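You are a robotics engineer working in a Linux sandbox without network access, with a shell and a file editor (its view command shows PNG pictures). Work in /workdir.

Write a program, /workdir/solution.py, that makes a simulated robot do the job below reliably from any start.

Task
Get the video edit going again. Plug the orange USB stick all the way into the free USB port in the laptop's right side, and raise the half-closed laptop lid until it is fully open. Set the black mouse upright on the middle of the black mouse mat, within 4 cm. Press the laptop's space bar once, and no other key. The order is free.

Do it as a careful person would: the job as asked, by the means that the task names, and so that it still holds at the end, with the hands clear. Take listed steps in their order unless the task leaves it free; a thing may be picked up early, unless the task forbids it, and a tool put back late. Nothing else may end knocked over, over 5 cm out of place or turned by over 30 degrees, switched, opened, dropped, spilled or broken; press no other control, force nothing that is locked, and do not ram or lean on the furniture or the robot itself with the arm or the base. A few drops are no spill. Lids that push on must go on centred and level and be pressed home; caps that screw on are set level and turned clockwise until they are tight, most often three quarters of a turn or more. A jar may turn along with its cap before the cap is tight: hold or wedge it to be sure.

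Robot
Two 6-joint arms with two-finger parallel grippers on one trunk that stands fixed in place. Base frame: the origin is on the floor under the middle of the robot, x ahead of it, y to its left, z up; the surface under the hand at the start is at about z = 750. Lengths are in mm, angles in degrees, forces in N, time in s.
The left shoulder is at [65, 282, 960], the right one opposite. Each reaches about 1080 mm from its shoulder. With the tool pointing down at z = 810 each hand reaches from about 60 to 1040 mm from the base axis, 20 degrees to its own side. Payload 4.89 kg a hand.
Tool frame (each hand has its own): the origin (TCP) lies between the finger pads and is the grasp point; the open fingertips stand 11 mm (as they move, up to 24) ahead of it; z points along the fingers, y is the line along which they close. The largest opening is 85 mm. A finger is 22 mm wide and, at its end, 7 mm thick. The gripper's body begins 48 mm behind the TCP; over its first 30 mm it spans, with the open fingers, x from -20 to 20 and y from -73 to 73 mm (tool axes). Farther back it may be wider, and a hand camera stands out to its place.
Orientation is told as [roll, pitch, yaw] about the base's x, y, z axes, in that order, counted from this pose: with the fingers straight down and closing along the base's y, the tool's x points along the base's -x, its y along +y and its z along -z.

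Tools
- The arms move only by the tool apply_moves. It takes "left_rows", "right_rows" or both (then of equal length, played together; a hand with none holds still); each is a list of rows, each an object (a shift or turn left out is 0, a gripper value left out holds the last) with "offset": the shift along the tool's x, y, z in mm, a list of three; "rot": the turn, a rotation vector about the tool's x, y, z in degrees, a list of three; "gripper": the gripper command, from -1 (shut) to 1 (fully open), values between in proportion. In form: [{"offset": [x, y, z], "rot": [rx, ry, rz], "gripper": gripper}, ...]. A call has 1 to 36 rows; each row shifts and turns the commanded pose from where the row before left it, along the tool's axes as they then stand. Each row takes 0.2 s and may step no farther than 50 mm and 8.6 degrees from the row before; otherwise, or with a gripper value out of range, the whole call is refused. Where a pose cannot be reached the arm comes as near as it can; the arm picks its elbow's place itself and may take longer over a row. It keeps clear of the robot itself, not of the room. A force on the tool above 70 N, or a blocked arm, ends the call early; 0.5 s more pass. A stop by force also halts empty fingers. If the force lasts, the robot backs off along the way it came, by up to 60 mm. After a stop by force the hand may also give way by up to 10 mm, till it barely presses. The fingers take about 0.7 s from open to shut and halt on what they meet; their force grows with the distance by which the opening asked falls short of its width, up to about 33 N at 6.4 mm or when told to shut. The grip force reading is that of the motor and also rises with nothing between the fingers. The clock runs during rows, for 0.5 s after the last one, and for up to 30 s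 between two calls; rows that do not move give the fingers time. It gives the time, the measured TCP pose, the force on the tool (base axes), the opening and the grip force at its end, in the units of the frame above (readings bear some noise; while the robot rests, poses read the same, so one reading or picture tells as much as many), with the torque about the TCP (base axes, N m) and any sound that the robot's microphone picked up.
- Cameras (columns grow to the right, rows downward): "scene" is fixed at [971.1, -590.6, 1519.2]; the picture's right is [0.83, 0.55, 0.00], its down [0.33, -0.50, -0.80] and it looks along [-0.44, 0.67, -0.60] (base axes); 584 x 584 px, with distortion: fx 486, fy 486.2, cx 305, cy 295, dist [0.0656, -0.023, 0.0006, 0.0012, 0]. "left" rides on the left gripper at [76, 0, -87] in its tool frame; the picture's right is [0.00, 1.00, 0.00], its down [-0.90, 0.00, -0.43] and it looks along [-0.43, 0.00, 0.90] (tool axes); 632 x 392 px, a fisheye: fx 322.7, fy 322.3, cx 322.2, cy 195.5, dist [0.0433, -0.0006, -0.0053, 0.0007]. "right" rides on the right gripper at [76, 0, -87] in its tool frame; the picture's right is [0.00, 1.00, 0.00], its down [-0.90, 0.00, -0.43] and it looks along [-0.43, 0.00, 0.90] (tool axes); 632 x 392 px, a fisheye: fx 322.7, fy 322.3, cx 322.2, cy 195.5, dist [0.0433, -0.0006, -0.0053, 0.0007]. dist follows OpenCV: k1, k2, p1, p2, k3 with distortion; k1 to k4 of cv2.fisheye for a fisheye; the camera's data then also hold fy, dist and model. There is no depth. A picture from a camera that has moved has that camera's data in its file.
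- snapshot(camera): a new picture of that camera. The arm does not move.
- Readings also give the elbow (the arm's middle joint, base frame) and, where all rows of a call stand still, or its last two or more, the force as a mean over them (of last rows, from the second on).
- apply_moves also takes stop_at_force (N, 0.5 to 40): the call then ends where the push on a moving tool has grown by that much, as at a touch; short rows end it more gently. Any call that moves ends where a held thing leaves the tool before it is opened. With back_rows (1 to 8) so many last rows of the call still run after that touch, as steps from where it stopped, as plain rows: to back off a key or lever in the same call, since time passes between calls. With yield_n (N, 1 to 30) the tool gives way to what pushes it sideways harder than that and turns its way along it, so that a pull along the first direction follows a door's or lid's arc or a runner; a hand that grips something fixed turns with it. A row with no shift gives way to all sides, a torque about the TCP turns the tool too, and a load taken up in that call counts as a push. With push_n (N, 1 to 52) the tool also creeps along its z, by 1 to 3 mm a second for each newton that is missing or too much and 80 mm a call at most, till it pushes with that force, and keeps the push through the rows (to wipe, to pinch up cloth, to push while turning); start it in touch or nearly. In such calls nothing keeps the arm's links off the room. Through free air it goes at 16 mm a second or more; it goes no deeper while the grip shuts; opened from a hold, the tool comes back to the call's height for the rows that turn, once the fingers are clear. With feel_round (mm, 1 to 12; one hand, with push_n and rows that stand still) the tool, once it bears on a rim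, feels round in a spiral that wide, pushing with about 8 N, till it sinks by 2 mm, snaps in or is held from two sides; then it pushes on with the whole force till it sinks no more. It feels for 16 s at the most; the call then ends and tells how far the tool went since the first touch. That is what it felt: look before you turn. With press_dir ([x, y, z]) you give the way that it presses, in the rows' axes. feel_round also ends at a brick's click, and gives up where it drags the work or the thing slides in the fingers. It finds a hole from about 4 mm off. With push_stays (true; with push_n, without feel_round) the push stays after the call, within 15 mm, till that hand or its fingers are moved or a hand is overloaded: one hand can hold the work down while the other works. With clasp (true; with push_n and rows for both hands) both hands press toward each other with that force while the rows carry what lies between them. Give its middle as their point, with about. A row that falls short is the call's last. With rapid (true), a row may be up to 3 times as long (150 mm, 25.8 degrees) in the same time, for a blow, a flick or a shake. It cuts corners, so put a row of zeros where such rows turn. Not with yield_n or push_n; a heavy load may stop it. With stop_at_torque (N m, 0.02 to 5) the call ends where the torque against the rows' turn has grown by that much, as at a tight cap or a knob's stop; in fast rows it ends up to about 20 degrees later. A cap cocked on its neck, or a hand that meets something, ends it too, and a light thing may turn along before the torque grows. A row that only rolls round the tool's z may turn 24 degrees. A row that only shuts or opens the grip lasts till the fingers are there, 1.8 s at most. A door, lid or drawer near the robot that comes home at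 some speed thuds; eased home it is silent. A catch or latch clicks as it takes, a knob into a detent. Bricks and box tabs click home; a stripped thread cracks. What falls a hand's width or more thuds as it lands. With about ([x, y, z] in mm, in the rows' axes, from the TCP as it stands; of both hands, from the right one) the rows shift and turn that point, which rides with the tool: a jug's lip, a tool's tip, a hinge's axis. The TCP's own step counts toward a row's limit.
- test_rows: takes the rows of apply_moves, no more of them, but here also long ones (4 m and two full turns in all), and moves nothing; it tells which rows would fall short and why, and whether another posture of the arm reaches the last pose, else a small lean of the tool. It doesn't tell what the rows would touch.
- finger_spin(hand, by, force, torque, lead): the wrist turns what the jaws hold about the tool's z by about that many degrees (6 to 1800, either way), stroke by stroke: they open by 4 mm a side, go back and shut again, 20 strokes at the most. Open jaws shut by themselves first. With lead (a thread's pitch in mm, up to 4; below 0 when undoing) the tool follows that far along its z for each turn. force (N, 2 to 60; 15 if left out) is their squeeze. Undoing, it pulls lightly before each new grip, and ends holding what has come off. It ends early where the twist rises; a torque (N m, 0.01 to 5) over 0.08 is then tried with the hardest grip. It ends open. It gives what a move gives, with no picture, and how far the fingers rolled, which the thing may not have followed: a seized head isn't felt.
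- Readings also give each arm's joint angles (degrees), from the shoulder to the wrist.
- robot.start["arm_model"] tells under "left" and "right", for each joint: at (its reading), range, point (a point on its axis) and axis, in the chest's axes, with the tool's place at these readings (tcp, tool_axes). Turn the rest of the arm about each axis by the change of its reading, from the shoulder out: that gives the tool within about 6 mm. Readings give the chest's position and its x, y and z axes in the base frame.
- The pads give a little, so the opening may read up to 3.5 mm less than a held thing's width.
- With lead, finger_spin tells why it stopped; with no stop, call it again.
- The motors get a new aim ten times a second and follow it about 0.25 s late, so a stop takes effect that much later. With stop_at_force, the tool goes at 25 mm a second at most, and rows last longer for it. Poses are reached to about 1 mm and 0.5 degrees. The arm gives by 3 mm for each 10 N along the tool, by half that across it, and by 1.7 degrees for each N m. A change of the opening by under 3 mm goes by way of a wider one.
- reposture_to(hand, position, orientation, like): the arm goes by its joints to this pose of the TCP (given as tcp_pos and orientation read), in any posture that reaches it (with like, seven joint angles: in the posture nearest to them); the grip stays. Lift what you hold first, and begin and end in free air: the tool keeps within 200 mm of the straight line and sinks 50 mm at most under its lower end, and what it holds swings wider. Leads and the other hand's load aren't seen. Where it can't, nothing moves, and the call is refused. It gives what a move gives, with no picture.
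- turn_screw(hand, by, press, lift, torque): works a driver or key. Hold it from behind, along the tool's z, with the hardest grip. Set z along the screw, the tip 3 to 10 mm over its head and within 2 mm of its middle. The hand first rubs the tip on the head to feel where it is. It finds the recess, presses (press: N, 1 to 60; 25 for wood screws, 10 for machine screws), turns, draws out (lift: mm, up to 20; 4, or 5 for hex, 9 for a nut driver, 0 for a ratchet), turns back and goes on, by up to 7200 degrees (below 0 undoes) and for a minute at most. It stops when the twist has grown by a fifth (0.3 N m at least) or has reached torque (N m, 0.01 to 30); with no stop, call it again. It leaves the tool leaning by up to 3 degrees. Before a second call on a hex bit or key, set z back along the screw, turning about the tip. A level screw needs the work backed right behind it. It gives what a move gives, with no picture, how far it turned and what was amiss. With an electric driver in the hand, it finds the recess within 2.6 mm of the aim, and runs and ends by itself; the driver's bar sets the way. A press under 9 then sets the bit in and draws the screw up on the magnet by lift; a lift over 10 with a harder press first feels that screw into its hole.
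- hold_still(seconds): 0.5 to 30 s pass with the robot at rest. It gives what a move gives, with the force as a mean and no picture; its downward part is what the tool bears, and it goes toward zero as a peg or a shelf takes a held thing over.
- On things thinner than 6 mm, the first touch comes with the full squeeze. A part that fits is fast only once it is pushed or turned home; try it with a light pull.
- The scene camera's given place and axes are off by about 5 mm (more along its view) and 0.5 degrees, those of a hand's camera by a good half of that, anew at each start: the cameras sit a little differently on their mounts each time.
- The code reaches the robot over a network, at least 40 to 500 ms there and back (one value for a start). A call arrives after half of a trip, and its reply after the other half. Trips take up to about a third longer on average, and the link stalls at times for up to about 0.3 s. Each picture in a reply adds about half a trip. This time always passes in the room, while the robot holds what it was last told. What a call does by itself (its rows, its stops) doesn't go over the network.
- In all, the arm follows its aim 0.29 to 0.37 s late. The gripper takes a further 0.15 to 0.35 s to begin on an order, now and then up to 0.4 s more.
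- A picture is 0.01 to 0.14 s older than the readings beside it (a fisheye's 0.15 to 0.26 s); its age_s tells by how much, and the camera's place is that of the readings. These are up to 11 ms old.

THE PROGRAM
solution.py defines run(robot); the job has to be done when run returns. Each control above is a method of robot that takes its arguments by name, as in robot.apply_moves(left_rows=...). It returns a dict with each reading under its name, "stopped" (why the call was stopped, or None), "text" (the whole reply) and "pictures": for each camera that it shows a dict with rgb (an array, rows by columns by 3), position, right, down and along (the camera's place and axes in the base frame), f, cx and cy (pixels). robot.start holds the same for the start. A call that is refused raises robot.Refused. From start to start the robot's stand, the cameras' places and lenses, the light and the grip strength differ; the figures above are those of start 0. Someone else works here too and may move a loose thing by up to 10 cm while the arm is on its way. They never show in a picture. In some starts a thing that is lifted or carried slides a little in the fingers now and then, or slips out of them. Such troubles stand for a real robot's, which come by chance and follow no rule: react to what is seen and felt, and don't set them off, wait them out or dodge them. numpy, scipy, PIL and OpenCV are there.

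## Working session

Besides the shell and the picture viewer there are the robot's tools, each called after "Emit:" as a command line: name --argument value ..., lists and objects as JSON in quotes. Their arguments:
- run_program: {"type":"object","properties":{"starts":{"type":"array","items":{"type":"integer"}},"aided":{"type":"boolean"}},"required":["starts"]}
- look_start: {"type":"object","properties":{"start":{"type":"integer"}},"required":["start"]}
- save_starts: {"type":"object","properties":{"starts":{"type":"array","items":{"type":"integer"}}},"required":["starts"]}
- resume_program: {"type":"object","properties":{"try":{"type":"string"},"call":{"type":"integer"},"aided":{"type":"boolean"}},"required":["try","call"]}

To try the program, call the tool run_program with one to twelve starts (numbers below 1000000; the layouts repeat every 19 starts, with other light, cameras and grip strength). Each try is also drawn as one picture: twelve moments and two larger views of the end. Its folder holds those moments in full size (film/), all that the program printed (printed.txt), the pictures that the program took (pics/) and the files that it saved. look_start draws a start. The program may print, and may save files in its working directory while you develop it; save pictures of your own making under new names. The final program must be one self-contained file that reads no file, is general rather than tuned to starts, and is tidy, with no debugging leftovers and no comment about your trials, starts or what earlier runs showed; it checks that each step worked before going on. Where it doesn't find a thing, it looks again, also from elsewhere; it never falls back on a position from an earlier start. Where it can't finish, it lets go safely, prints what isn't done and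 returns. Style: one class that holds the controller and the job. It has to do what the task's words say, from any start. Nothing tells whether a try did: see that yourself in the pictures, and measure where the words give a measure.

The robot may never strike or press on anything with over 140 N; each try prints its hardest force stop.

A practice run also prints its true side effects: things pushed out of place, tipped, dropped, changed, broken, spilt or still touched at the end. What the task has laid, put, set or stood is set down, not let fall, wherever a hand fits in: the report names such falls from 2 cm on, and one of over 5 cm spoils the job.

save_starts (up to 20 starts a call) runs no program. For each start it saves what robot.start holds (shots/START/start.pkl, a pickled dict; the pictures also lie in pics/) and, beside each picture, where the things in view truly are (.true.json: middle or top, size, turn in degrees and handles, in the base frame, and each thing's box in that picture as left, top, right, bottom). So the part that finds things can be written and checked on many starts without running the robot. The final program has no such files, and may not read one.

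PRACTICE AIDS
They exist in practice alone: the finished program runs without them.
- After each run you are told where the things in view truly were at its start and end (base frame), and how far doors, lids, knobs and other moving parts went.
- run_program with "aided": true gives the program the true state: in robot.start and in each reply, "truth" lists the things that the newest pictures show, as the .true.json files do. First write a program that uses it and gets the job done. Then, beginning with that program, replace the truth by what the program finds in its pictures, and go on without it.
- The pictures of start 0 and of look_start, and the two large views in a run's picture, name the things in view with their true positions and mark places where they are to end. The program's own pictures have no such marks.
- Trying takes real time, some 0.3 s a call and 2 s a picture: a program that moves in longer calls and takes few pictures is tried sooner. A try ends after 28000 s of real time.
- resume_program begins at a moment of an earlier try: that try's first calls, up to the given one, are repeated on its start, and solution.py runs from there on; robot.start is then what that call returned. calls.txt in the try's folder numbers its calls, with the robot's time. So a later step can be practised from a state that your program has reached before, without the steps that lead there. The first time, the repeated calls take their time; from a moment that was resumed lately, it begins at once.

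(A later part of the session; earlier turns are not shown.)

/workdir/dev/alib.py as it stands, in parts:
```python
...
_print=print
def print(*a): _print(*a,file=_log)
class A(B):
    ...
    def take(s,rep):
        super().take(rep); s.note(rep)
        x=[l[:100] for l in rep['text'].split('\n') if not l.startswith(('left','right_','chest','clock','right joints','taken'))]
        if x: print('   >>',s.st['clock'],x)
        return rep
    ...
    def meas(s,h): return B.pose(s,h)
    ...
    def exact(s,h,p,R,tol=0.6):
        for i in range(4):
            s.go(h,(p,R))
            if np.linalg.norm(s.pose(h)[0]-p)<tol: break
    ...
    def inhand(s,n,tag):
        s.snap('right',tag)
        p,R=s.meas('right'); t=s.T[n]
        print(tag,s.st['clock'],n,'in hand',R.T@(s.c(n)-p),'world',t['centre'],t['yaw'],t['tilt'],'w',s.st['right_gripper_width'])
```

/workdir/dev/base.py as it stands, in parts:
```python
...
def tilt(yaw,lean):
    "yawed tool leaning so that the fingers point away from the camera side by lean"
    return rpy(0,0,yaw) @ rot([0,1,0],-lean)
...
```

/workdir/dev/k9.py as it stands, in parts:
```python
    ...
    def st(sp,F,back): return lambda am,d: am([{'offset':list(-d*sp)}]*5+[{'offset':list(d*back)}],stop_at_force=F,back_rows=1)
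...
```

View /workdir/dev/v.png

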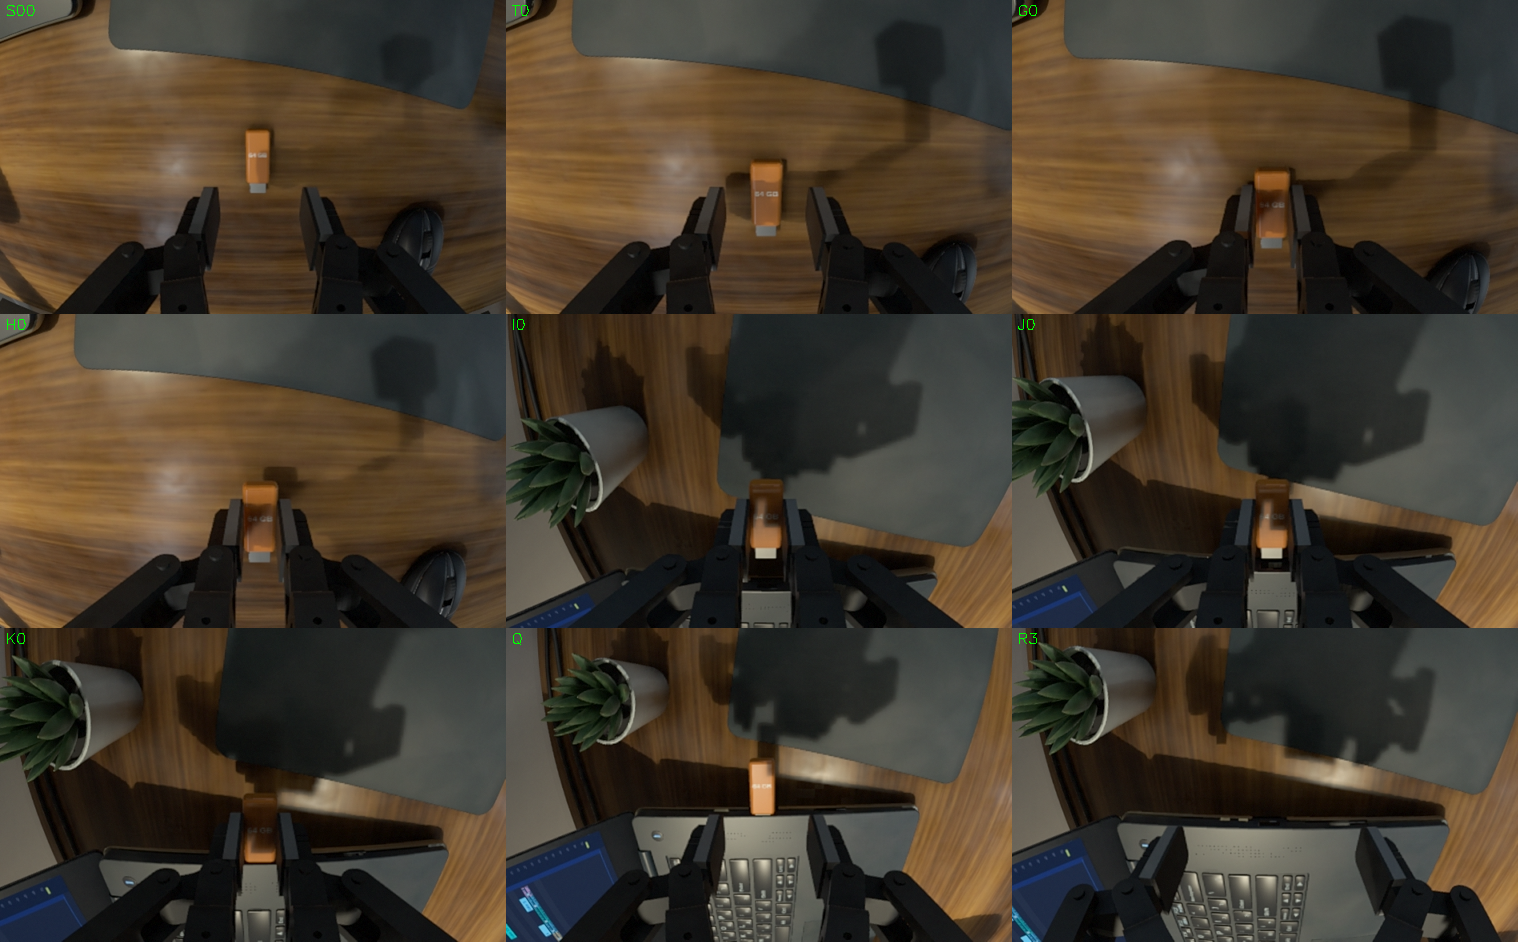

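```bash
cd /workdir; cat > dev/vis.py <<'EOF'
import numpy as np, cv2, pickle, glob, os
from scipy.spatial.transform import Rotation as Rot
np.set_printoptions(suppress=True,precision=2,linewidth=160)
DOWN=np.diag([-1.0,1,-1])
def rpy(r=0,p=0,y=0): return Rot.from_euler('xyz',[r,p,y],degrees=True).as_matrix()@DOWN
def rot(a,d): return Rot.from_rotvec(np.array(a,float)/np.linalg.norm(a)*d,degrees=True).as_matrix()
RUNS=['runs/009_start%d'%i for i in(1,2,3)]+['runs/010_start%d'%i for i in range(4,14)]
def load(run,name):
    f=f'{run}/{name}.pkl'
    return pickle.load(open(f,'rb')) if os.path.exists(f) else None
def truth(d,name):
    for t in d['st'].get('truth') or []:
        if t['name']==name: return t
def project(pic,P,dp=0):
    A=np.array([pic['right'],pic['down'],pic['along']],float)
    c=(np.asarray(P,float)-np.array(pic['position'])-dp)@A.T
    r=np.hypot(c[...,0],c[...,1])+1e-9; th=np.arctan2(r,c[...,2]); k=pic['dist']; t2=th*th
    s=th*(1+t2*(k[0]+t2*(k[1]+t2*(k[2]+t2*k[3]))))/r
    return np.stack([pic['cx']+pic['f']*s*c[...,0],pic['cy']+pic['fy']*s*c[...,1]],-1)
def rect(pic,o,u,v,us,vs,dp=0):
    P=np.array(o,float)+us[None,:,None]*np.array(u,float)+vs[:,None,None]*np.array(v,float)
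    m=project(pic,P,dp).astype(np.float32)
    return cv2.remap(pic['rgb'],m[...,0],m[...,1],cv2.INTER_CUBIC)
def sheet(ims,cols,out='dev/v.png',g=1.0):
    H=max(i.shape[0] for i in ims); W=max(i.shape[1] for i in ims)
    ims=[i if i.ndim==3 else np.dstack([i]*3) for i in ims]
    ims=[np.pad(i,((0,H-i.shape[0]+2),(0,W-i.shape[1]+2),(0,0))) for i in ims]
    while len(ims)%cols: ims.append(np.zeros_like(ims[0]))
    im=np.vstack([np.hstack(ims[j:j+cols]) for j in range(0,len(ims),cols)]).astype(float).clip(0,255)
    cv2.imwrite(out,(255*(im/255)**g).astype(np.uint8)[:,:,::-1])
TL=rot([0,1,0],-12)
def off(run): return np.array(truth(load(run,'L0'),'laptop lid')['pivot'])-[926,250,809]
EOF
cat > dev/t.py <<'EOF'
from vis import *
ims=[]
for r in RUNS:
    d=load(r,'L3'); O=off(r); print(r,O,truth(d,'space bar')['centre'],d['pic']['rgb'].shape,d['pic']['f'])
    ims.append(rect(d['pic'],O+[808.5,250,789]-TL[:,2]*0.5,[0,1,0],TL[:,0],np.arange(-200,200,1.06),np.arange(-125,140,1.06)))
sheet(ims[:12],4,g=0.8)
EOF
PYTHONPATH=dev python dev/t.py
```

```text
Traceback (most recent call last):
  File "/workdir/dev/t.py", line 1, in <module>
    from vis import *
  File "/workdir/dev/vis.py", line 1, in <module>
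    import numpy as np, cv2, pickle, glob, os
ModuleNotFoundError: No module named 'cv2'
```

View /workdir/dev/v.png

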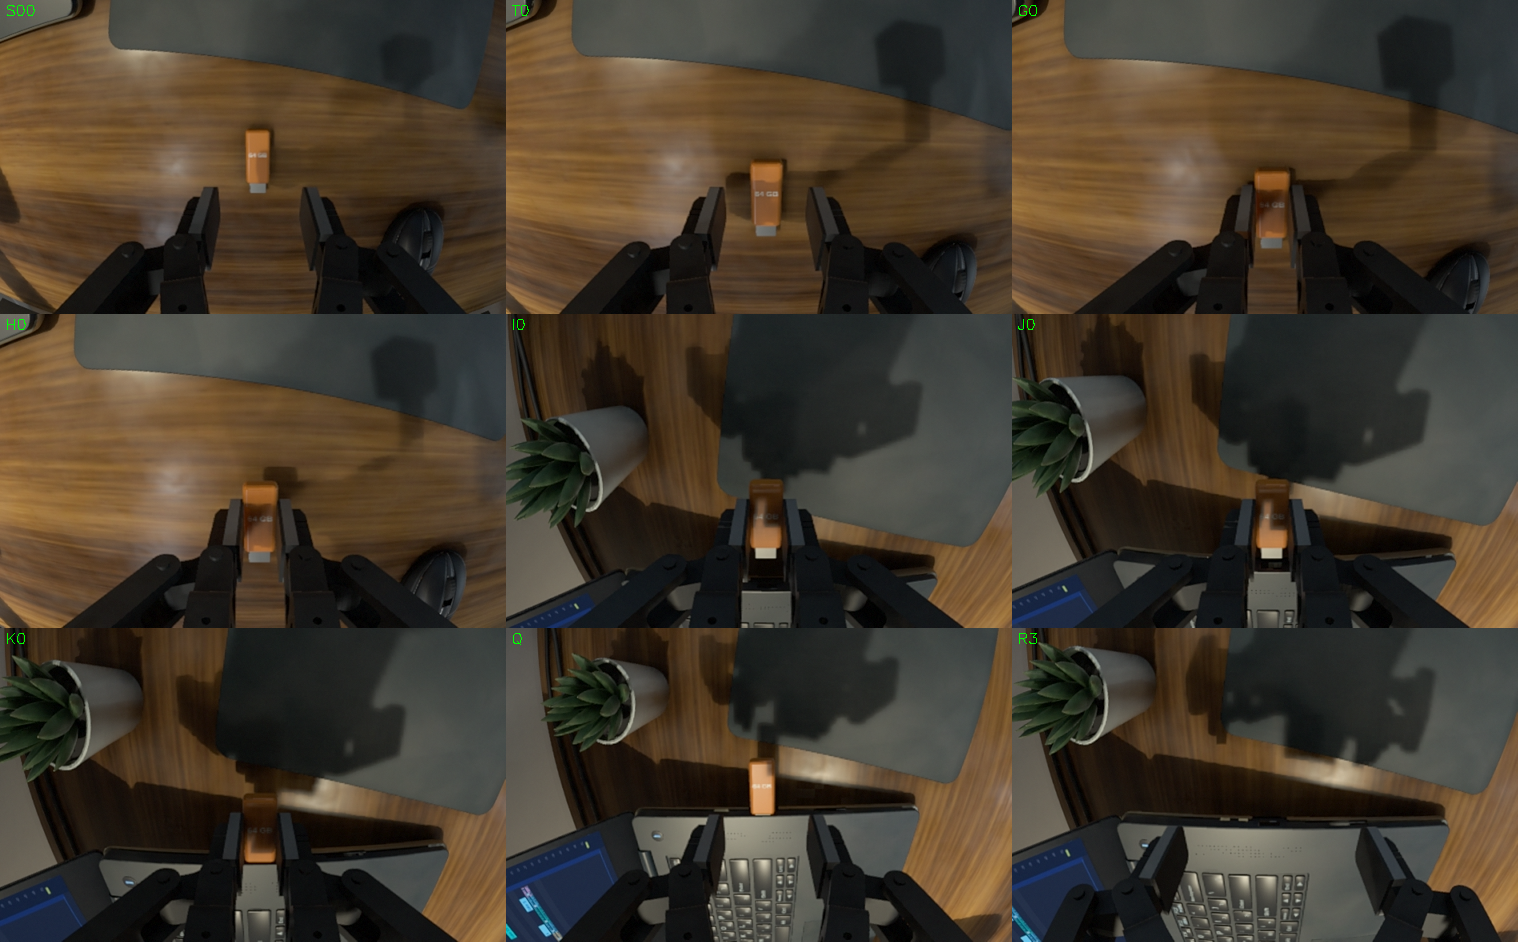

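```bash
cd /workdir; python dev/t.py
```

```text
runs/009_start1 [-50. -50.   0.] [758.0, 207.0, 788.0] (392, 632, 3) 322.7
runs/009_start2 [-50.   0.   0.] [758.0, 257.0, 788.0] (392, 632, 3) 322.7
runs/009_start3 [0. 0. 0.] [808.0, 257.0, 788.0] (392, 632, 3) 322.7
runs/010_start4 [-50. -50.   0.] [758.0, 207.0, 788.0] (392, 632, 3) 322.7
runs/010_start5 [-50.   0.   0.] [758.0, 257.0, 788.0] (392, 632, 3) 322.7
runs/010_start6 [0. 0. 0.] [808.0, 257.0, 788.0] (392, 632, 3) 322.7
runs/010_start7 [-50. -50.   0.] [758.0, 207.0, 788.0] (392, 632, 3) 322.7
runs/010_start8 [-50.   0.   0.] [758.0, 257.0, 788.0] (392, 632, 3) 322.7
runs/010_start9 [0. 0. 0.] [809.0, 257.0, 788.0] (392, 632, 3) 322.7
runs/010_start10 [-50. -50.   0.] [758.0, 207.0, 788.0] (392, 632, 3) 322.7
runs/010_start11 [-50.   0.   0.] [758.0, 257.0, 788.0] (392, 632, 3) 322.7
runs/010_start12 [0. 0. 0.] [808.0, 257.0, 788.0] (392, 632, 3) 322.7
runs/010_start13 [-50. -50.   0.] [758.0, 207.0, 788.0] (392, 632, 3) 322.7
```

View /workdir/dev/v.png

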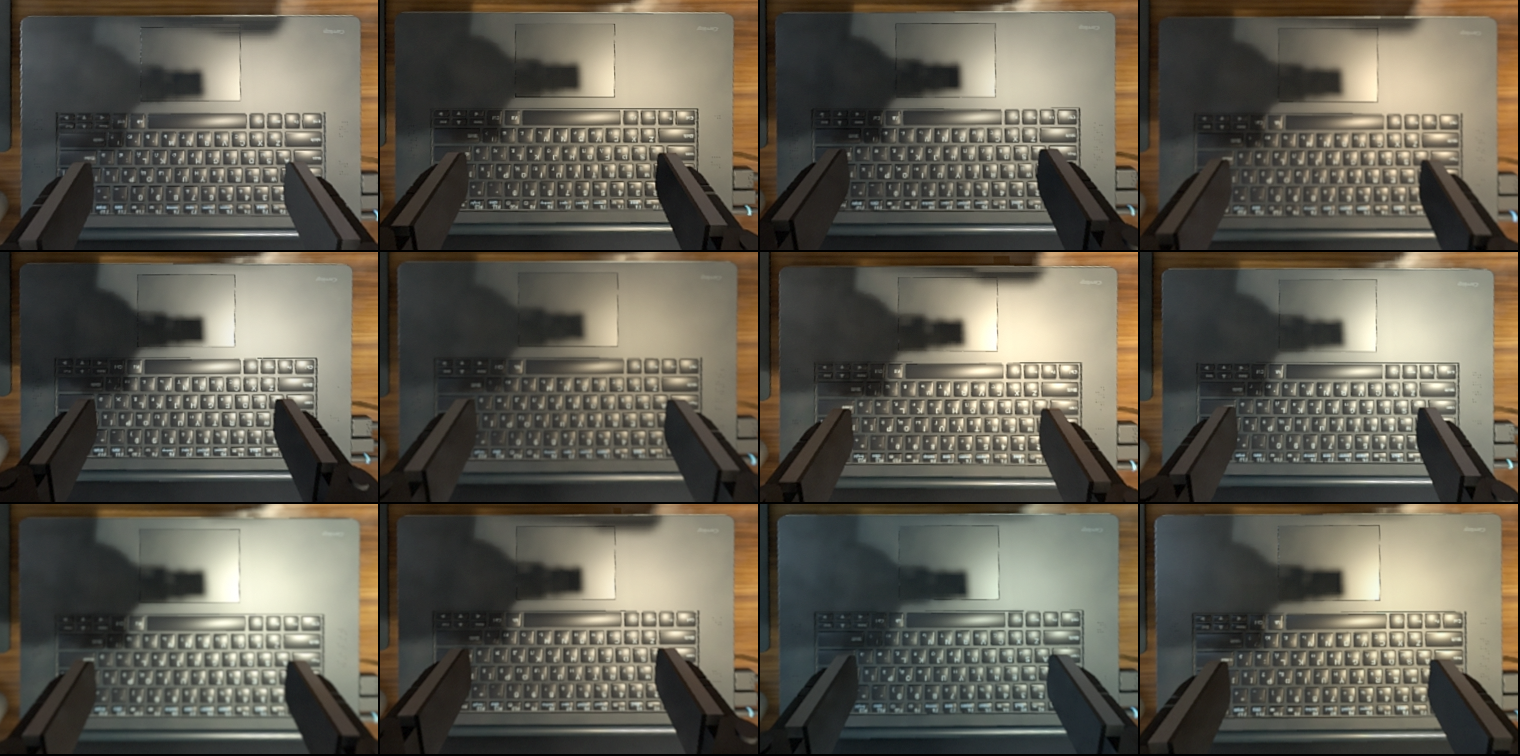

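```bash
cd /workdir; cat > dev/t.py <<'EOF'
from vis import *
ims=[]
for r in [RUNS[i] for i in (0,3,5,8,10,12)]:
    d=load(r,'R0'); O=off(r)
    im=rect(d['pic'],O+[0,0,757],[0,1,0],[1,0,0],np.arange(-330,170,2.),np.arange(400,900,2.)).astype(np.float32)
    f=cv2.GaussianBlur(im,(0,0),0.7)+4
    a=np.log(f[...,0]/f[...,2]); b=np.log(f[...,0]/f[...,1])
    ims+=[im,(a+0.3)*140,(b-0.0)*350]
sheet(ims,6)
EOF
python dev/t.py
```

```text
(no output)
```

View /workdir/dev/v.png

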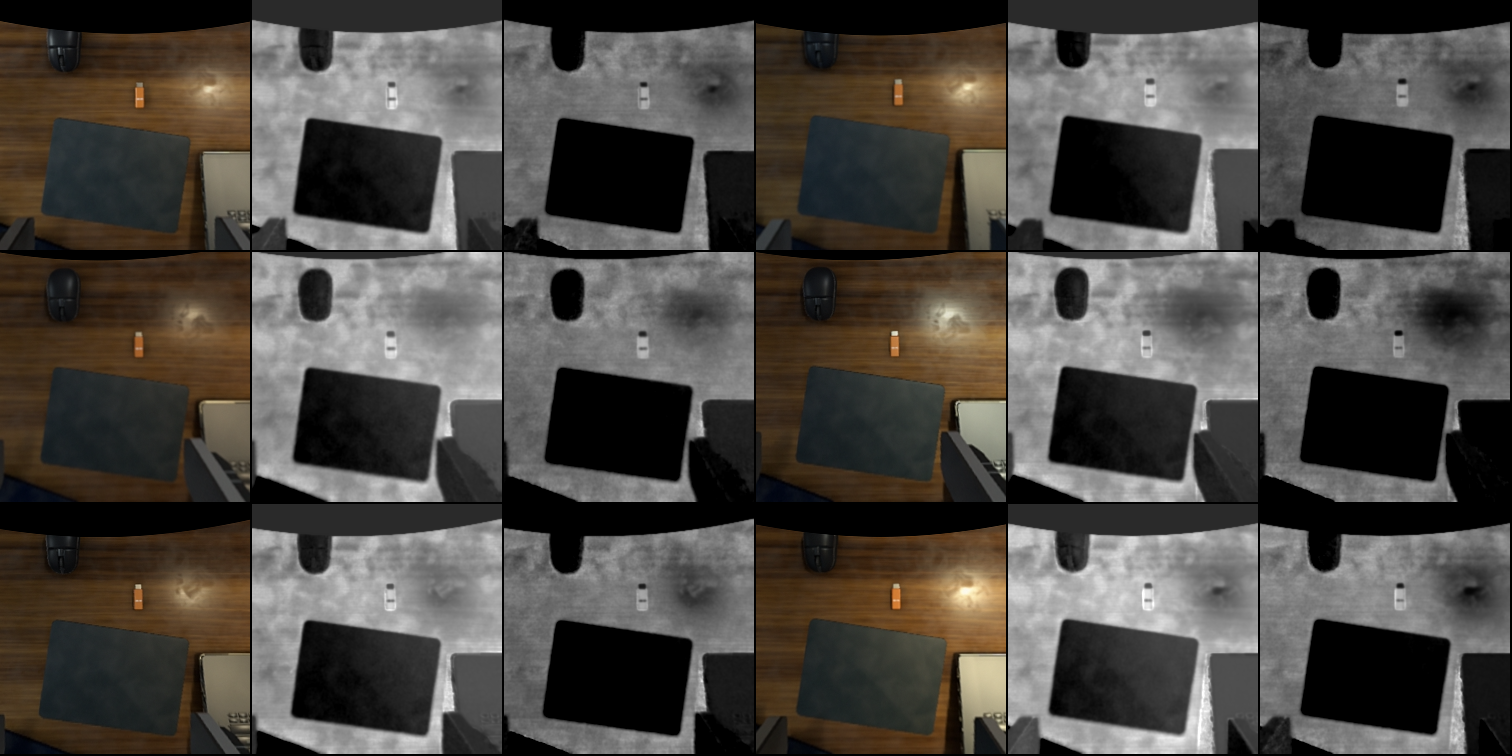

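```bash
cd /workdir; cat > dev/t.py <<'EOF'
from vis import *
ims=[]
for r,nm,h in [(RUNS[1],'M00','right'),(RUNS[6],'R0','right'),(RUNS[1],'S00','right'),(RUNS[6],'S00','right')]:
    d=load(r,nm); st=d['st']; p=np.array(st[h+'_tcp_pos']); R=rpy(*st[h+'_orientation']); w=st[h+'_gripper_width']
    t=np.interp(w,[0,17,30,42.5,66,85],[24,24.2,23.6,22.2,17.5,11.2]); print(w,R.T@(np.array(d['pic']['position'])-p),d['pic'].get('age_s'))
    S=3; im=cv2.resize(d['pic']['rgb'],None,fx=S,fy=S,interpolation=cv2.INTER_CUBIC); im=(255*(im/255.)**0.6).astype(np.uint8)
    for s in(-1,1):
        a,b=s*w/2,s*(w/2+7)
        L=np.array([[11,b,t-18],[11,b,t],[11,a,t],[-11,a,t],[-11,a,t-37]])
        for i in range(4):
            for q in project(d['pic'],p+np.linspace(L[i],L[i+1],6)@R.T): cv2.circle(im,tuple(int(v) for v in (q+0.5)*S),1,(0,255,0),-1)
    x=int(project(d['pic'],p+R@[11,w/2,t])[0]-322)
    ims.append(np.hstack([im[225*S:365*S,(322-x-70)*S:(322-x+50)*S],im[225*S:365*S,(322+x-50)*S:(322+x+70)*S]]))
sheet(ims,2)
EOF
python dev/t.py; grep -h deck runs/0{09,10}*/log.txt | tr '\n' ' '
```

```text
85.2 [ 76.51  -0.27 -87.04] 0.212
85.0 [ 76.7   0.3 -87.5] 0.232
43.0 [ 76.05   0.28 -87.37] 0.221
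42.8 [ 75.71  -0.28 -87.44] 0.234
deck [700.19 315.   777.12] deck [699.69 364.3  777.02] deck [749.69 364.8  776.92] deck [699.79 315.7  777.12] deck [700.19 315.4  777.02] deck [699.79 364.3  777.22] deck [748.19 363.1  776.52] deck [700.69 316.7  777.22] deck [699.39 364.6  776.82] deck [749.89 364.6  776.92] grep: runs/009*/log.txt: No such file or directory
```

View /workdir/dev/v.png

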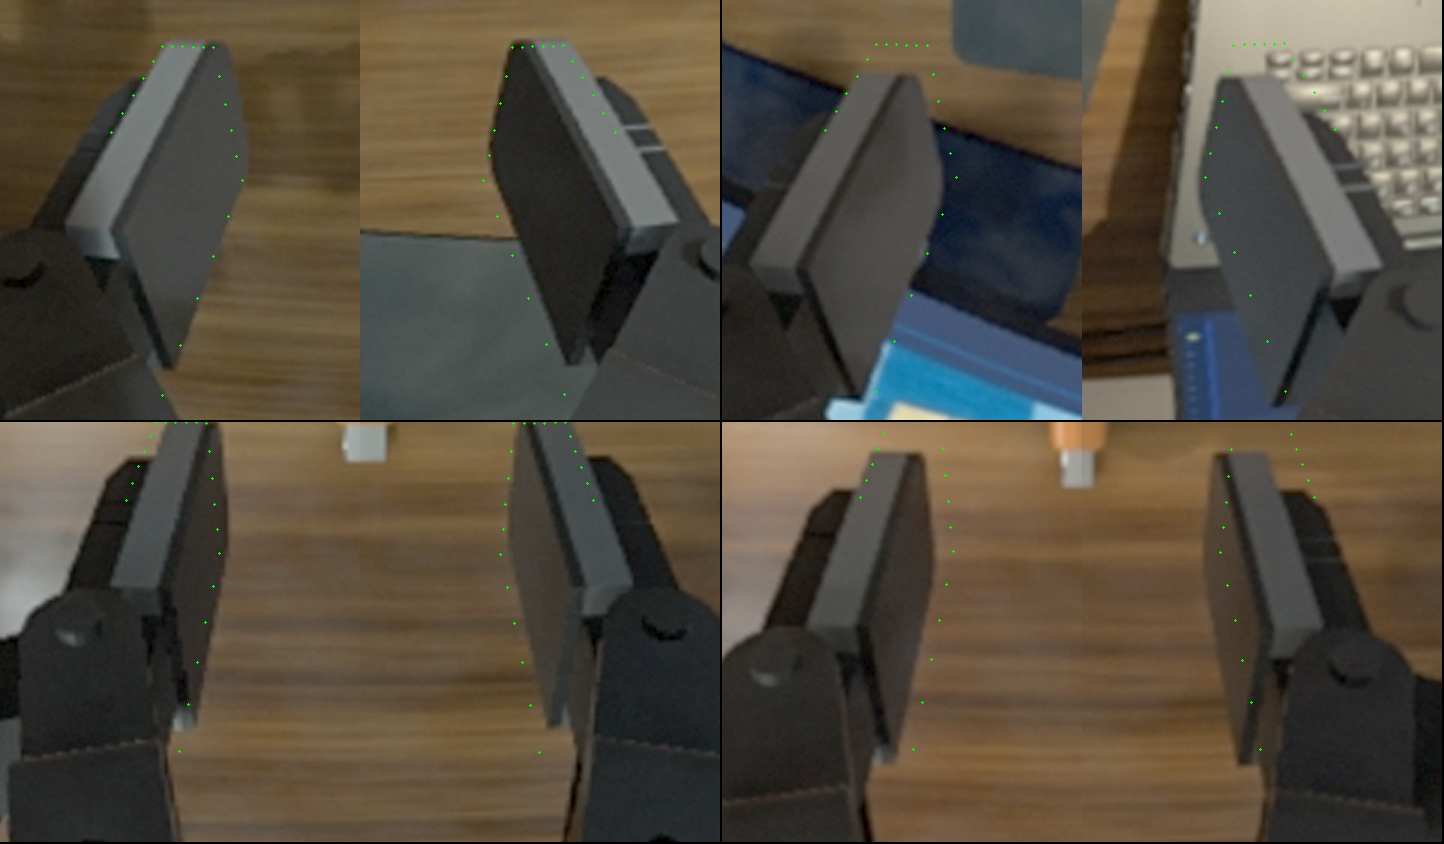

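```bash
cd /workdir
cat > dev/see.py <<'EOF'
import itertools

import cv2
import numpy as np
from scipy.spatial.transform import Rotation

X, Y, Z = np.eye(3)
DESK_Z = 750.0


def turn(axis, degrees):
    return Rotation.from_rotvec(np.multiply(axis, degrees), degrees=True).as_matrix()


def edge(a, b, out, weight, spacing, drop=(0, 0, 0)):
    a, b = np.array(a, float), np.array(b, float)
    count = max(2, round(np.linalg.norm(b - a) / spacing))
    return np.array([[a + (b - a) * (i + 0.5) / count, out, drop, weight] for i in range(count)], float)


DECK_AXES = turn(Y, -12)
DECK_HEIGHT = 40.3
GREY_ON_WOOD = (4.0, 0, 0)
ORANGE = (0, -1.5, 0)
METAL = (0, 0.5, -0.8)
DARK = (2.0, 0, 1.0)


def deck_outline(back):
    sides = [edge((-116, -165, 0), (-116, 165, 0), -X, GREY_ON_WOOD, 10, -14 * Z)]
    sides += [edge((-104, s * 178.5, 0), (back, s * 178.5, 0), s * Y, GREY_ON_WOOD, 6, -14 * Z) for s in (-1, 1)]
    outline = np.concatenate(sides)
    outline[:, :3] = outline[:, :3] @ DECK_AXES.T
    outline[:, 0, 2] += DECK_HEIGHT
    return outline


def mat_outline():
    return np.concatenate([edge((s * 85, -110, 3), (s * 85, 110, 3), s * X, GREY_ON_WOOD, 14) for s in (-1, 1)]
                          + [edge((-70, s * 125, 3), (70, s * 125, 3), s * Y, GREY_ON_WOOD, 14) for s in (-1, 1)])


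def mouse_outline():
    angles = np.linspace(0, 2 * np.pi, 41)
    bulge = lambda v: np.sign(v) * np.abs(v) ** 0.8
    rim = np.stack([55 * bulge(np.cos(angles)), 33.5 * bulge(np.sin(angles)), np.full(41, 18)], 1)
    return np.concatenate([edge(a, b, np.cross(b - a, Z) / np.linalg.norm(b - a), GREY_ON_WOOD, 10, -10 * Z)[:1]
                           for a, b in zip(rim, rim[1:])])


def stick_outline():
    """The plug points along +x; the origin is the middle of the whole stick."""
    parts = [edge((-25.5, -6, 7), (-25.5, 6, 7), -X, ORANGE, 2, -5 * Z),
             edge((15, -5, 7), (15, 5, 7), X, (0, -1.5, 0), 2),
             edge((25.5, -5, 6.2), (25.5, 5, 6.2), X, METAL, 3, -4.4 * Z)]
    for s in (-1, 1):
        parts += [edge((-23, s * 8.5, 7), (13, s * 8.5, 7), s * Y, ORANGE, 4, -5 * Z),
                  edge((17, s * 6, 6.2), (25, s * 6, 6.2), s * Y, METAL, 3, -4.4 * Z)]
    return np.concatenate(parts)


def tip_reach(opening):
    return np.interp(opening, [0, 17, 30, 42.5, 66, 85], [24, 24.2, 23.6, 22.2, 17.5, 11.2])


def finger_outline(opening):
    z, parts = tip_reach(opening), []
    for s in (-1, 1):
        y = s * opening / 2
        parts += [edge((11, y + s, z), (11, y + 6 * s, z), Z, DARK, 0.6),
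                  edge((8, y, z), (-8, y, z), -s * Y, DARK, 2),
                  edge((-11, y, z - 4), (-11, y, z - 32), -s * Y, DARK, 3)]
    return np.concatenate(parts)


def project(view, points):
    local = (points - view["position"]) @ view["axes"]
    off_axis = np.hypot(local[..., 0], local[..., 1]) + 1e-9
    angle = np.arctan2(off_axis, local[..., 2])
    radius = angle * np.polyval([*view["dist"][::-1], 1], np.minimum(angle, 1.3) ** 2)
    return local[..., :2] * (radius / off_axis)[..., None] * view["focal"] + view["centre"]


def sample(view, points, layer="seen"):
    pixels = project(view, points).astype(np.float32)
    return cv2.remap(view[layer], pixels, None, cv2.INTER_LINEAR, borderValue=(np.nan,) * 3)


def make_view(picture, tcp, axes, opening, shift):
    rgb = cv2.GaussianBlur(picture["rgb"].astype(np.float32), (0, 0), 0.7)
    red, green, blue = cv2.split(rgb + 5)
    maps = np.dstack([np.log(red / green), np.log(np.maximum(red - green, 0) + 10), np.log(blue + 5)])
    view = dict(position=picture["position"] + axes @ shift, dist=picture["dist"], maps=maps, seen=maps.copy(), rgb=rgb,
                axes=np.array([picture[k] for k in ("right", "down", "along")]).T, tcp=tcp, tool=axes, opening=opening,
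                focal=np.array([picture["f"], picture["fy"]]), centre=np.array([picture["cx"], picture["cy"]]))
    inner, tip = opening / 2 - 2, tip_reach(opening)
    for s in (-1, 1):
        finger = [(x, s * y, z) for x in (-13, 13) for y, z in ((inner, tip + 2), (inner + 16, tip + 2), (inner + 28, tip - 35), (75, -55), (inner - 12, -55))]
        hull = cv2.convexHull(project(view, tcp + np.array(finger) @ axes.T).astype(np.int32))
        cv2.fillConvexPoly(view["seen"], hull, (np.nan,) * 3)
    return view


def contrast(view, points, out, weight, reach, layer="seen"):
    step = sample(view, points + reach * out, layer) - sample(view, points - reach * out, layer)
    return np.tanh((step * weight).sum(-1))


def support(views, outline, poses, reach):
    """Per pose (x, y, yaw) and edge sample: the contrast that the views show there (nan where hidden)."""
    axes = turn(Z, poses[:, 2:]).transpose(0, 2, 1)
    points, out, drop = (outline[:, i] @ axes for i in range(3))
    points = points + (poses * [1, 1, 0] + DESK_Z * Z)[:, None]
    result = []
    for view in views:
        facing = ((view["position"] - points) * out).sum(-1, keepdims=True) > 0
        result.append(contrast(view, points + drop * facing, out, outline[:, 3], reach))
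    return np.concatenate(result, 1)


def grid(*axes):
    return np.array(list(itertools.product(*axes)), float)


def climb(score, start, scale, reaches):
    best = np.array(start, float)
    for reach in reaches:
        for step in (0.6 * reach, 0.2 * reach):
            trials = best + grid(*[range(-2, 3)] * 3) * step * np.array(scale)
            best = trials[np.argmax(score(trials, reach))]
    return best


def fit(views, outline, guesses, reaches):
    total = lambda poses, reach: np.nansum(support(views, outline, poses, reach), 1)
    guesses = np.atleast_2d(guesses).astype(float)
    scores = np.concatenate([total(guesses[i:i + 4000], reaches[0]) for i in range(0, len(guesses), 4000)])
    scale = (1, 1, np.degrees(1 / np.linalg.norm(outline[:, 0, :2], axis=1).max()))
    found = []
    while len(found) < 6 and np.isfinite(scores.max()):
        guess = guesses[np.argmax(scores)]
        found.append(climb(total, guess, scale, reaches))
        scores[(np.abs(guesses - guess) < 3 * reaches[0] * np.array(scale)).all(1)] = -np.inf
    check = support(views, outline, np.array(found), 2 * reaches[-1])
    best = np.argmax(np.nansum(check, 1))
    seen = np.isfinite(check[best])
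    return found[best], np.nansum(check[best]) / max(seen.sum(), 1), seen.sum() / len(outline)


def mount_shift(views):
    def total(shifts, reach):
        result = 0
        for view in views:
            outline = finger_outline(view["opening"])
            points = view["tcp"] + (outline[:, 0] - shifts[:, None]) @ view["tool"].T
            out = outline[:, 1] @ view["tool"].T * reach
            step = sample(view, points + out, "rgb") - sample(view, points - out, "rgb")
            result = result + np.nansum(np.tanh(np.linalg.norm(step, axis=-1) / 60), 1)
        return result
    trials = grid(*[np.arange(-7, 7.1, 0.7)] * 3)
    return climb(total, trials[np.argmax(total(trials, 0.7) - 0.02 * (trials ** 2).sum(1))], (1, 1, 1), (0.5, 0.4))
EOF
cat > dev/t.py <<'EOF'
from vis import *
import see,time
from see import *
def V(r,nm,shift=np.zeros(3)):
    d=load(r,nm); h='left' if nm[0]=='L' else 'right'; st=d['st']
    return make_view(d['pic'],np.array(st[h+'_tcp_pos']),rpy(*st[h+'_orientation']),st[h+'_gripper_width'],shift),d
if __name__=='__main__':
  S={}
  for r in RUNS:
    t=time.time(); o=[]
    for ns in (['L0'],['L3'],['L0','L1','L3'],['R0'],['M00'],['S00'],['R0','R3','M00']):
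        o.append(mount_shift([V(r,n)[0] for n in ns]))
    S[r]=(o[2],o[6])
    print(r[-7:],*[np.round(v,1) for v in o])
  print(np.mean(list(S.values()),0),np.std(list(S.values()),0)); pickle.dump(S,open('dev/shift.pkl','wb'))
EOF
python dev/t.py; cp dev/t.py dev/tv.py
```

```text
_start1 [ 2.8 -1.8  4.1] [ 2.3 -1.6  3.5] [ 2.7 -1.8  3.9] [ 5.2  0.1 -2.5] [ 3.5 -0.2 -2.9] [ 4.1  0.3 -1.6] [ 4.6  0.2 -2. ]
_start2 [-0.6  3.6  1.5] [-0.3  3.2  0. ] [-0.3  3.5  1.1] [-0.  -1.2 -1.7] [-1.  -0.9 -3. ] [ 1.1 -1.2 -2.8] [-0.8 -1.  -2.6]
_start3 [-1.   3.2  1. ] [-1.3  3.2  1.2] [-1.2  3.2  1.1] [ 4.6  3.1 -0. ] [3.9 3.3 0.6] [4.6 1.7 0.3] [ 3.3  2.8 -1.1]
_start4 [3.1 0.6 2. ] [ 6.4 -0.9 -1.9] [2.9 0.8 1.9] [-3.  -4.2  6.8] [-3.2 -4.7  6.5] [-2.1 -4.6  7.2] [-3.5 -4.3  6.9]
_start5 [-1.6  2.7 -3.9] [-0.4  2.7 -4. ] [-1.   2.7 -4.2] [ 2.2 -0.6  1.8] [ 2.2 -1.3  1.4] [ 3.5 -0.7  1.2] [ 1.7 -1.2  0.7]
_start6 [-2.7 -0.1  2.8] [-2.6 -0.1  1.2] [-3.  -0.1  1.9] [ 1.3  2.4 -2.3] [ 1.9  2.9 -2.1] [ 2.2  3.2 -1.9] [ 1.4  2.7 -2.3]
_start7 [1.8 1.9 1.3] [1.7 1.9 1.2] [1.8 1.9 1.3] [3.5 1.6 1.1] [3.1 2.5 2.2] [4.  2.6 1.5] [3.2 2.2 1.8]
_start8 [ 3.6  1.9 -2.6] [ 5.9  0.8 -3.8] [ 3.5  1.7 -2.4] [-0.3 -0.6  5.9] [-2.4 -0.7  5.5] [-0.2  0.   6.3] [-2.  -0.7  5.6]
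_start9 [ 0.8 -0.9  2.9] [ 2.6 -1.3  3. ] [ 0.8 -1.1  2.9] [-0.7  2.7 -3. ] [-1.7  2.1 -2.5] [-1.1  3.2 -2.5] [-0.8  2.8 -2.5]
start10 [-1.2  2.9 -0.7] [-1.5  3.1 -0.5] [-1.3  3.  -0.7] [-0.8  0.5 -3.3] [-0.9  0.9 -2.4] [ 0.3 -0.5 -3.6] [-1.1  0.1 -3.2]
start11 [-2.2 -0.8  1.4] [-2.7 -0.8  1.8] [-2.3 -0.9  2. ] [-2.1  1.2  1.2] [-2.   1.4 -0.9] [-0.6  0.6  0.5] [-2.4  1.4 -0.6]
start12 [-4.1 -1.3  6.5] [-0.1 -2.9  3.1] [-3.8 -1.3  6.5] [ 5.6  2.6 -2.8] [ 4.   2.2 -4.1] [ 5.6  2.7 -4.5] [ 5.6  2.6 -3. ]
start13 [ 6.4  0.7 -7.1] [ 6.8  0.6 -6.2] [ 6.4  0.6 -6.9] [1.2 0.4 0.1] [-0.2  0.8  2.4] [-0.8  0.   2.4] [-0.8  0.6  0.3]
[[ 0.4   0.94  0.65]
 [ 0.64  0.63 -0.16]] [[2.84 1.79 3.35]
 [2.74 2.02 3.11]]
```

```bash
cd /workdir; cat > dev/t.py <<'EOF'
from tv import *
S=pickle.load(open('dev/shift.pkl','rb'))
E={}
for r in RUNS:
    O=off(r); sl,sr=S[r]; t=time.time(); line=[]
    lap=np.array([814+O[0],250+O[1],0])
    def rec(k,res,tr):
        e=res[0]-tr; e[2]=(e[2]+90)%180-90 if k[0] in 'mM' else (e[2]+180)%360-180
        E.setdefault(k,[]).append([*e,res[1],res[2]])
    v0=V(r,'L0',sl)[0]; G=grid(np.arange(550,1000,10),np.arange(-100,500,10),np.arange(-20,21,5))
    a=fit([v0],deck_outline(-20),G,(8,4,2,1.2)); rec('L0',a,lap)
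    rec('L01',fit([v0,V(r,'L1',sl)[0]],deck_outline(-20),a[0],(4,2,1.2)),lap)
    rec('L3',fit([V(r,'L3',sl)[0]],deck_outline(20),a[0],(4,2,1)),lap)
    rec('L3raw',fit([V(r,'L3')[0]],deck_outline(20),a[0],(4,2,1)),lap)
    rec('R3',fit([V(r,'R3',sr)[0]],deck_outline(100),a[0],(4,2,1)),lap)
    v,d=V(r,'R0',sr)
    rec('mat',fit([v],mat_outline(),grid(np.arange(400,1000,15),np.arange(-500,300,15),np.arange(-90,90,10)),(12,6,3,2)),[751+O[0],-99+O[1],-9])
    G=grid(np.arange(350,900,10),np.arange(-450,200,10),np.arange(-90,90,15))
    for nm in('R0','M00','N0'):
        if load(r,nm) is None: continue
        v,d=V(r,nm,sr); T=truth(d,'computer mouse')
        if T: rec('Mouse'+nm,fit([v],mouse_outline(),G,(8,4,2)),[*T['centre'][:2],T['yaw']+90])
    for nm in('R0','S00','T0'):
        if load(r,nm) is None: continue
        v,d=V(r,nm,sr); T=truth(d,'usb stick')
        if T is None: continue
        P=grid(np.arange(350,900,3),np.arange(-350,200,3),[DESK_Z+7])[None].reshape(184,184,3)
        o=np.nan_to_num(sample(v,P)[...,1],nan=2.3); o=cv2.GaussianBlur(o,(0,0),1.5)-cv2.medianBlur((o*40).astype(np.uint8),21)/40
        idx=np.argsort(-o.ravel())[:300]; pts=P.reshape(-1,3)[idx,:2]
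        G=np.array([[*(p+5*np.array([np.cos(np.radians(y)),np.sin(np.radians(y))])),y] for p in pts for y in range(0,360,12)])
        rec('stick'+nm,fit([v],stick_outline(),G,(3,2,1)),[*T['centre'][:2],T['yaw']+90])
    print(r[-7:],round(time.time()-t),end=' ')
print()
for k,e in E.items():
    e=np.array(e); m=np.median(e,0); print('%-9s'%k,len(e),'med',m,'std',e[:,:3].std(0),'maxdev',np.abs(e-m).max(0)[:3],'minq',e[:,3:].min(0))
pickle.dump(E,open('dev/E.pkl','wb'))
EOF
python dev/t.py
```

```text
_start1 9 _start2 9 _start3 9 _start4 10 _start5 10 _start6 9 _start7 10 _start8 10 _start9 9 start10 9 start11 9 start12 10 start13 9 
L0        13 med [-1.28 -0.8   0.02  0.8   1.  ] std [2.75 1.18 0.5 ] maxdev [7.68 2.4  1.75] minq [0.71 1.  ]
L01       13 med [-0.64 -1.12 -0.02  0.79  2.  ] std [1.4  0.92 0.4 ] maxdev [3.52 1.84 0.97] minq [0.69 2.  ]
L3        13 med [-2.04 -0.84  0.16  0.83  1.  ] std [0.52 0.87 0.19] maxdev [0.88 1.64 0.35] minq [0.76 1.  ]
L3raw     13 med [-2.68 -1.2   0.1   0.8   1.  ] std [2.98 2.9  0.19] maxdev [7.04 6.36 0.35] minq [0.59 1.  ]
R3        13 med [ 2.48 -0.64 -0.6   0.8   0.29] std [2.   1.33 0.53] maxdev [5.36 3.28 1.54] minq [0.7  0.25]
mat       13 med [ 10.2  -14.     0.31   0.47   1.  ] std [ 3.05 13.54  0.36] maxdev [ 6.8  25.6   0.74] minq [0.46 1.  ]
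MouseR0   13 med [-2.2  -0.    0.83  0.85  0.62] std [159.42  11.67  28.87] maxdev [450.4   34.8   79.17] minq [0.54 0.55]
MouseM00  13 med [-6.2  -0.4   0.    0.73  1.  ] std [1.21 0.57 1.01] maxdev [3.6 1.2 2.5] minq [0.68 1.  ]
MouseN0   13 med [-3.    0.   -0.42  0.77  1.  ] std [1.58 0.52 2.01] maxdev [4.   1.2  7.04] minq [0.63 1.  ]
stickR0   13 med [-1.2   0.2   0.88  0.69  1.  ] std [63.56 36.18 47.8 ] maxdev [185.71 100.6  180.  ] minq [0.33 1.  ]
stickS00  13 med [-1.    0.2   0.    0.89  1.  ] std [ 3.22  0.53 47.83] maxdev [ 11.4    1.2  179.56] minq [0.66 1.  ]
stickT0   13 med [-0.8   0.16  0.    0.85  1.  ] std [30.63 28.71 98.91] maxdev [115.89 107.6  179.83] minq [0.39 0.45]
```

```bash
cd /workdir; cat > dev/t.py <<'EOF'
from tv import *
S=pickle.load(open('dev/shift.pkl','rb'))
def rc(v,c,yaw,us,vs,z,layer='rgb'):
    A=turn(Z,yaw); P=np.array([c[0],c[1],z])+us[:,None,None]*A[:,0]+vs[None,:,None]*A[:,1]
    return np.nan_to_num(sample(v,P,layer))
def ticks(im,us,vs,step):
    im=im.copy()
    for u in np.arange(-400,400,step):
        for w in np.arange(-400,400,step):
            i=np.argmin(abs(us-u)); j=np.argmin(abs(vs-w))
            if us[0]<u<us[-1] and vs[0]<w<vs[-1]: im[i-(u==0 or w==0):i+1,j-(u==0 or w==0):j+1]=(0,255,0)
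    return im
ims=[]
def avg(nm,thing,us,vs,z,step,runs=RUNS):
    L=[]
    for r in runs:
        v,d=V(r,nm,S[r][1]); T=truth(d,thing)
        if T is None or (thing=='usb stick' and abs(T['yaw']-90)>0.1): continue
        L.append(rc(v,T.get('centre') or T['top'],T['yaw']+90,us,vs,z))
    ims.append(ticks(np.mean(L,0)*1.3,us,vs,step))
avg('R0','mouse mat',np.arange(-130,130,.7),np.arange(-165,165,.7),753,20)
avg('M00','computer mouse',np.arange(-75,75,.4),np.arange(-50,50,.4),765,10)
avg('S00','usb stick',np.arange(-35,35,.19),np.arange(-20,20,.19),757,5)
avg('T0','usb stick',np.arange(-35,35,.19),np.arange(-20,20,.19),757,5)
avg('R0','usb stick',np.arange(-35,35,.19),np.arange(-20,20,.19),757,5)
H=max(i.shape[0] for i in ims); sheet([np.hstack([np.pad(i,((0,H-i.shape[0]),(0,3),(0,0))) for i in ims])],1)
E=pickle.load(open('dev/E.pkl','rb'))
for k in('stickR0','stickS00','stickT0','MouseR0','L0'):
    print(k,[(RUNS[i][-2:],np.round(e,1).tolist()) for i,e in enumerate(E[k]) if np.abs(e[:3]).max()>5])
EOF
python dev/t.py
```

```text
stickR0 [('t5', [184.5, 98.6, -14.6, 0.3, 1.0]), ('13', [163.4, 100.8, -179.1, 0.4, 1.0])]
stickS00 [('13', [10.4, -0.4, 179.6, 0.7, 1.0])]
stickT0 [('t7', [14.8, 0.4, 179.6, 0.4, 1.0]), ('t8', [11.5, 0.2, -179.8, 0.5, 0.7]), ('t9', [15.1, 0.6, -179.7, 0.4, 1.0]), ('12', [115.1, 107.8, 174.2, 0.5, 0.6])]
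MouseR0 [('t2', [430.2, -28.8, 80.0, 0.6, 1.0]), ('t8', [448.2, -34.8, -66.7, 0.5, 1.0]), ('13', [-5.4, 1.2, 0.8, 0.9, 0.6])]
L0 [('t4', [6.4, -0.2, 0.1, 0.8, 1.0])]
```

View /workdir/dev/v.png

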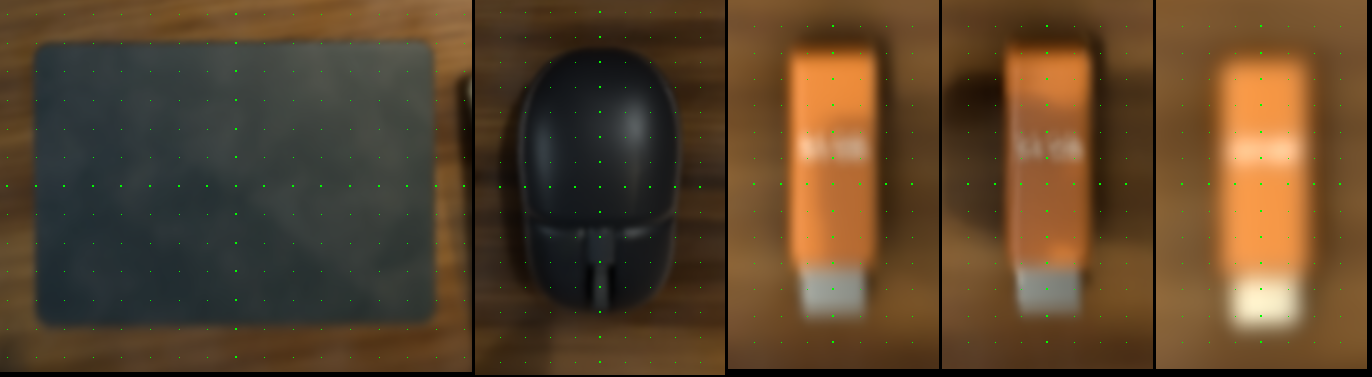

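```bash
cd /workdir
cat > dev/u1.py <<'EOF'
def run(robot):
    b=A(robot); O=np.array([-50,-50,0]); TL=rot([0,1,0],-12)
    R=TL@tilt(90,0); tip=np.array([-32.5,0,21.2]); port=O+[826.3,71.5,787.6]
    am=lambda rows,**k: b.take(robot.apply_moves(right_rows=rows,**k))
    for du,dw in [(3,0),(-3,0),(0,2),(0,-2),(2,0),(-2,0),(0,1),(0,-1),(1,0),(-1,0),(0,0),(0,0),(1,1),(-1,-1)]:
        b.exact('right',port+TL@[du,-4,dw]-R@tip,R,0.5)
        p,Q=b.meas('right'); e0=TL.T@(p+Q@tip-port)
        r=am([{'offset':[-1.5,0,0]}]*14,stop_at_force=14); p,Q=b.meas('right'); e=TL.T@(p+Q@tip-port)
        _print((du,dw),e0,e,np.round(b.st['right_force']),'snap' in r['text'],b.st['right_gripper_width'])
        b.aim['right']=Q; am([{'offset':[3,0,0]}]*5)
    b.inhand('usb stick','K'); _print(b.c('usb stick')-O, b.T['laptop']['centre'] if 'laptop' in b.T else '')
EOF
cat dev/base.py dev/alib.py dev/u1.py > solution.py
```

```text
(no output)
```

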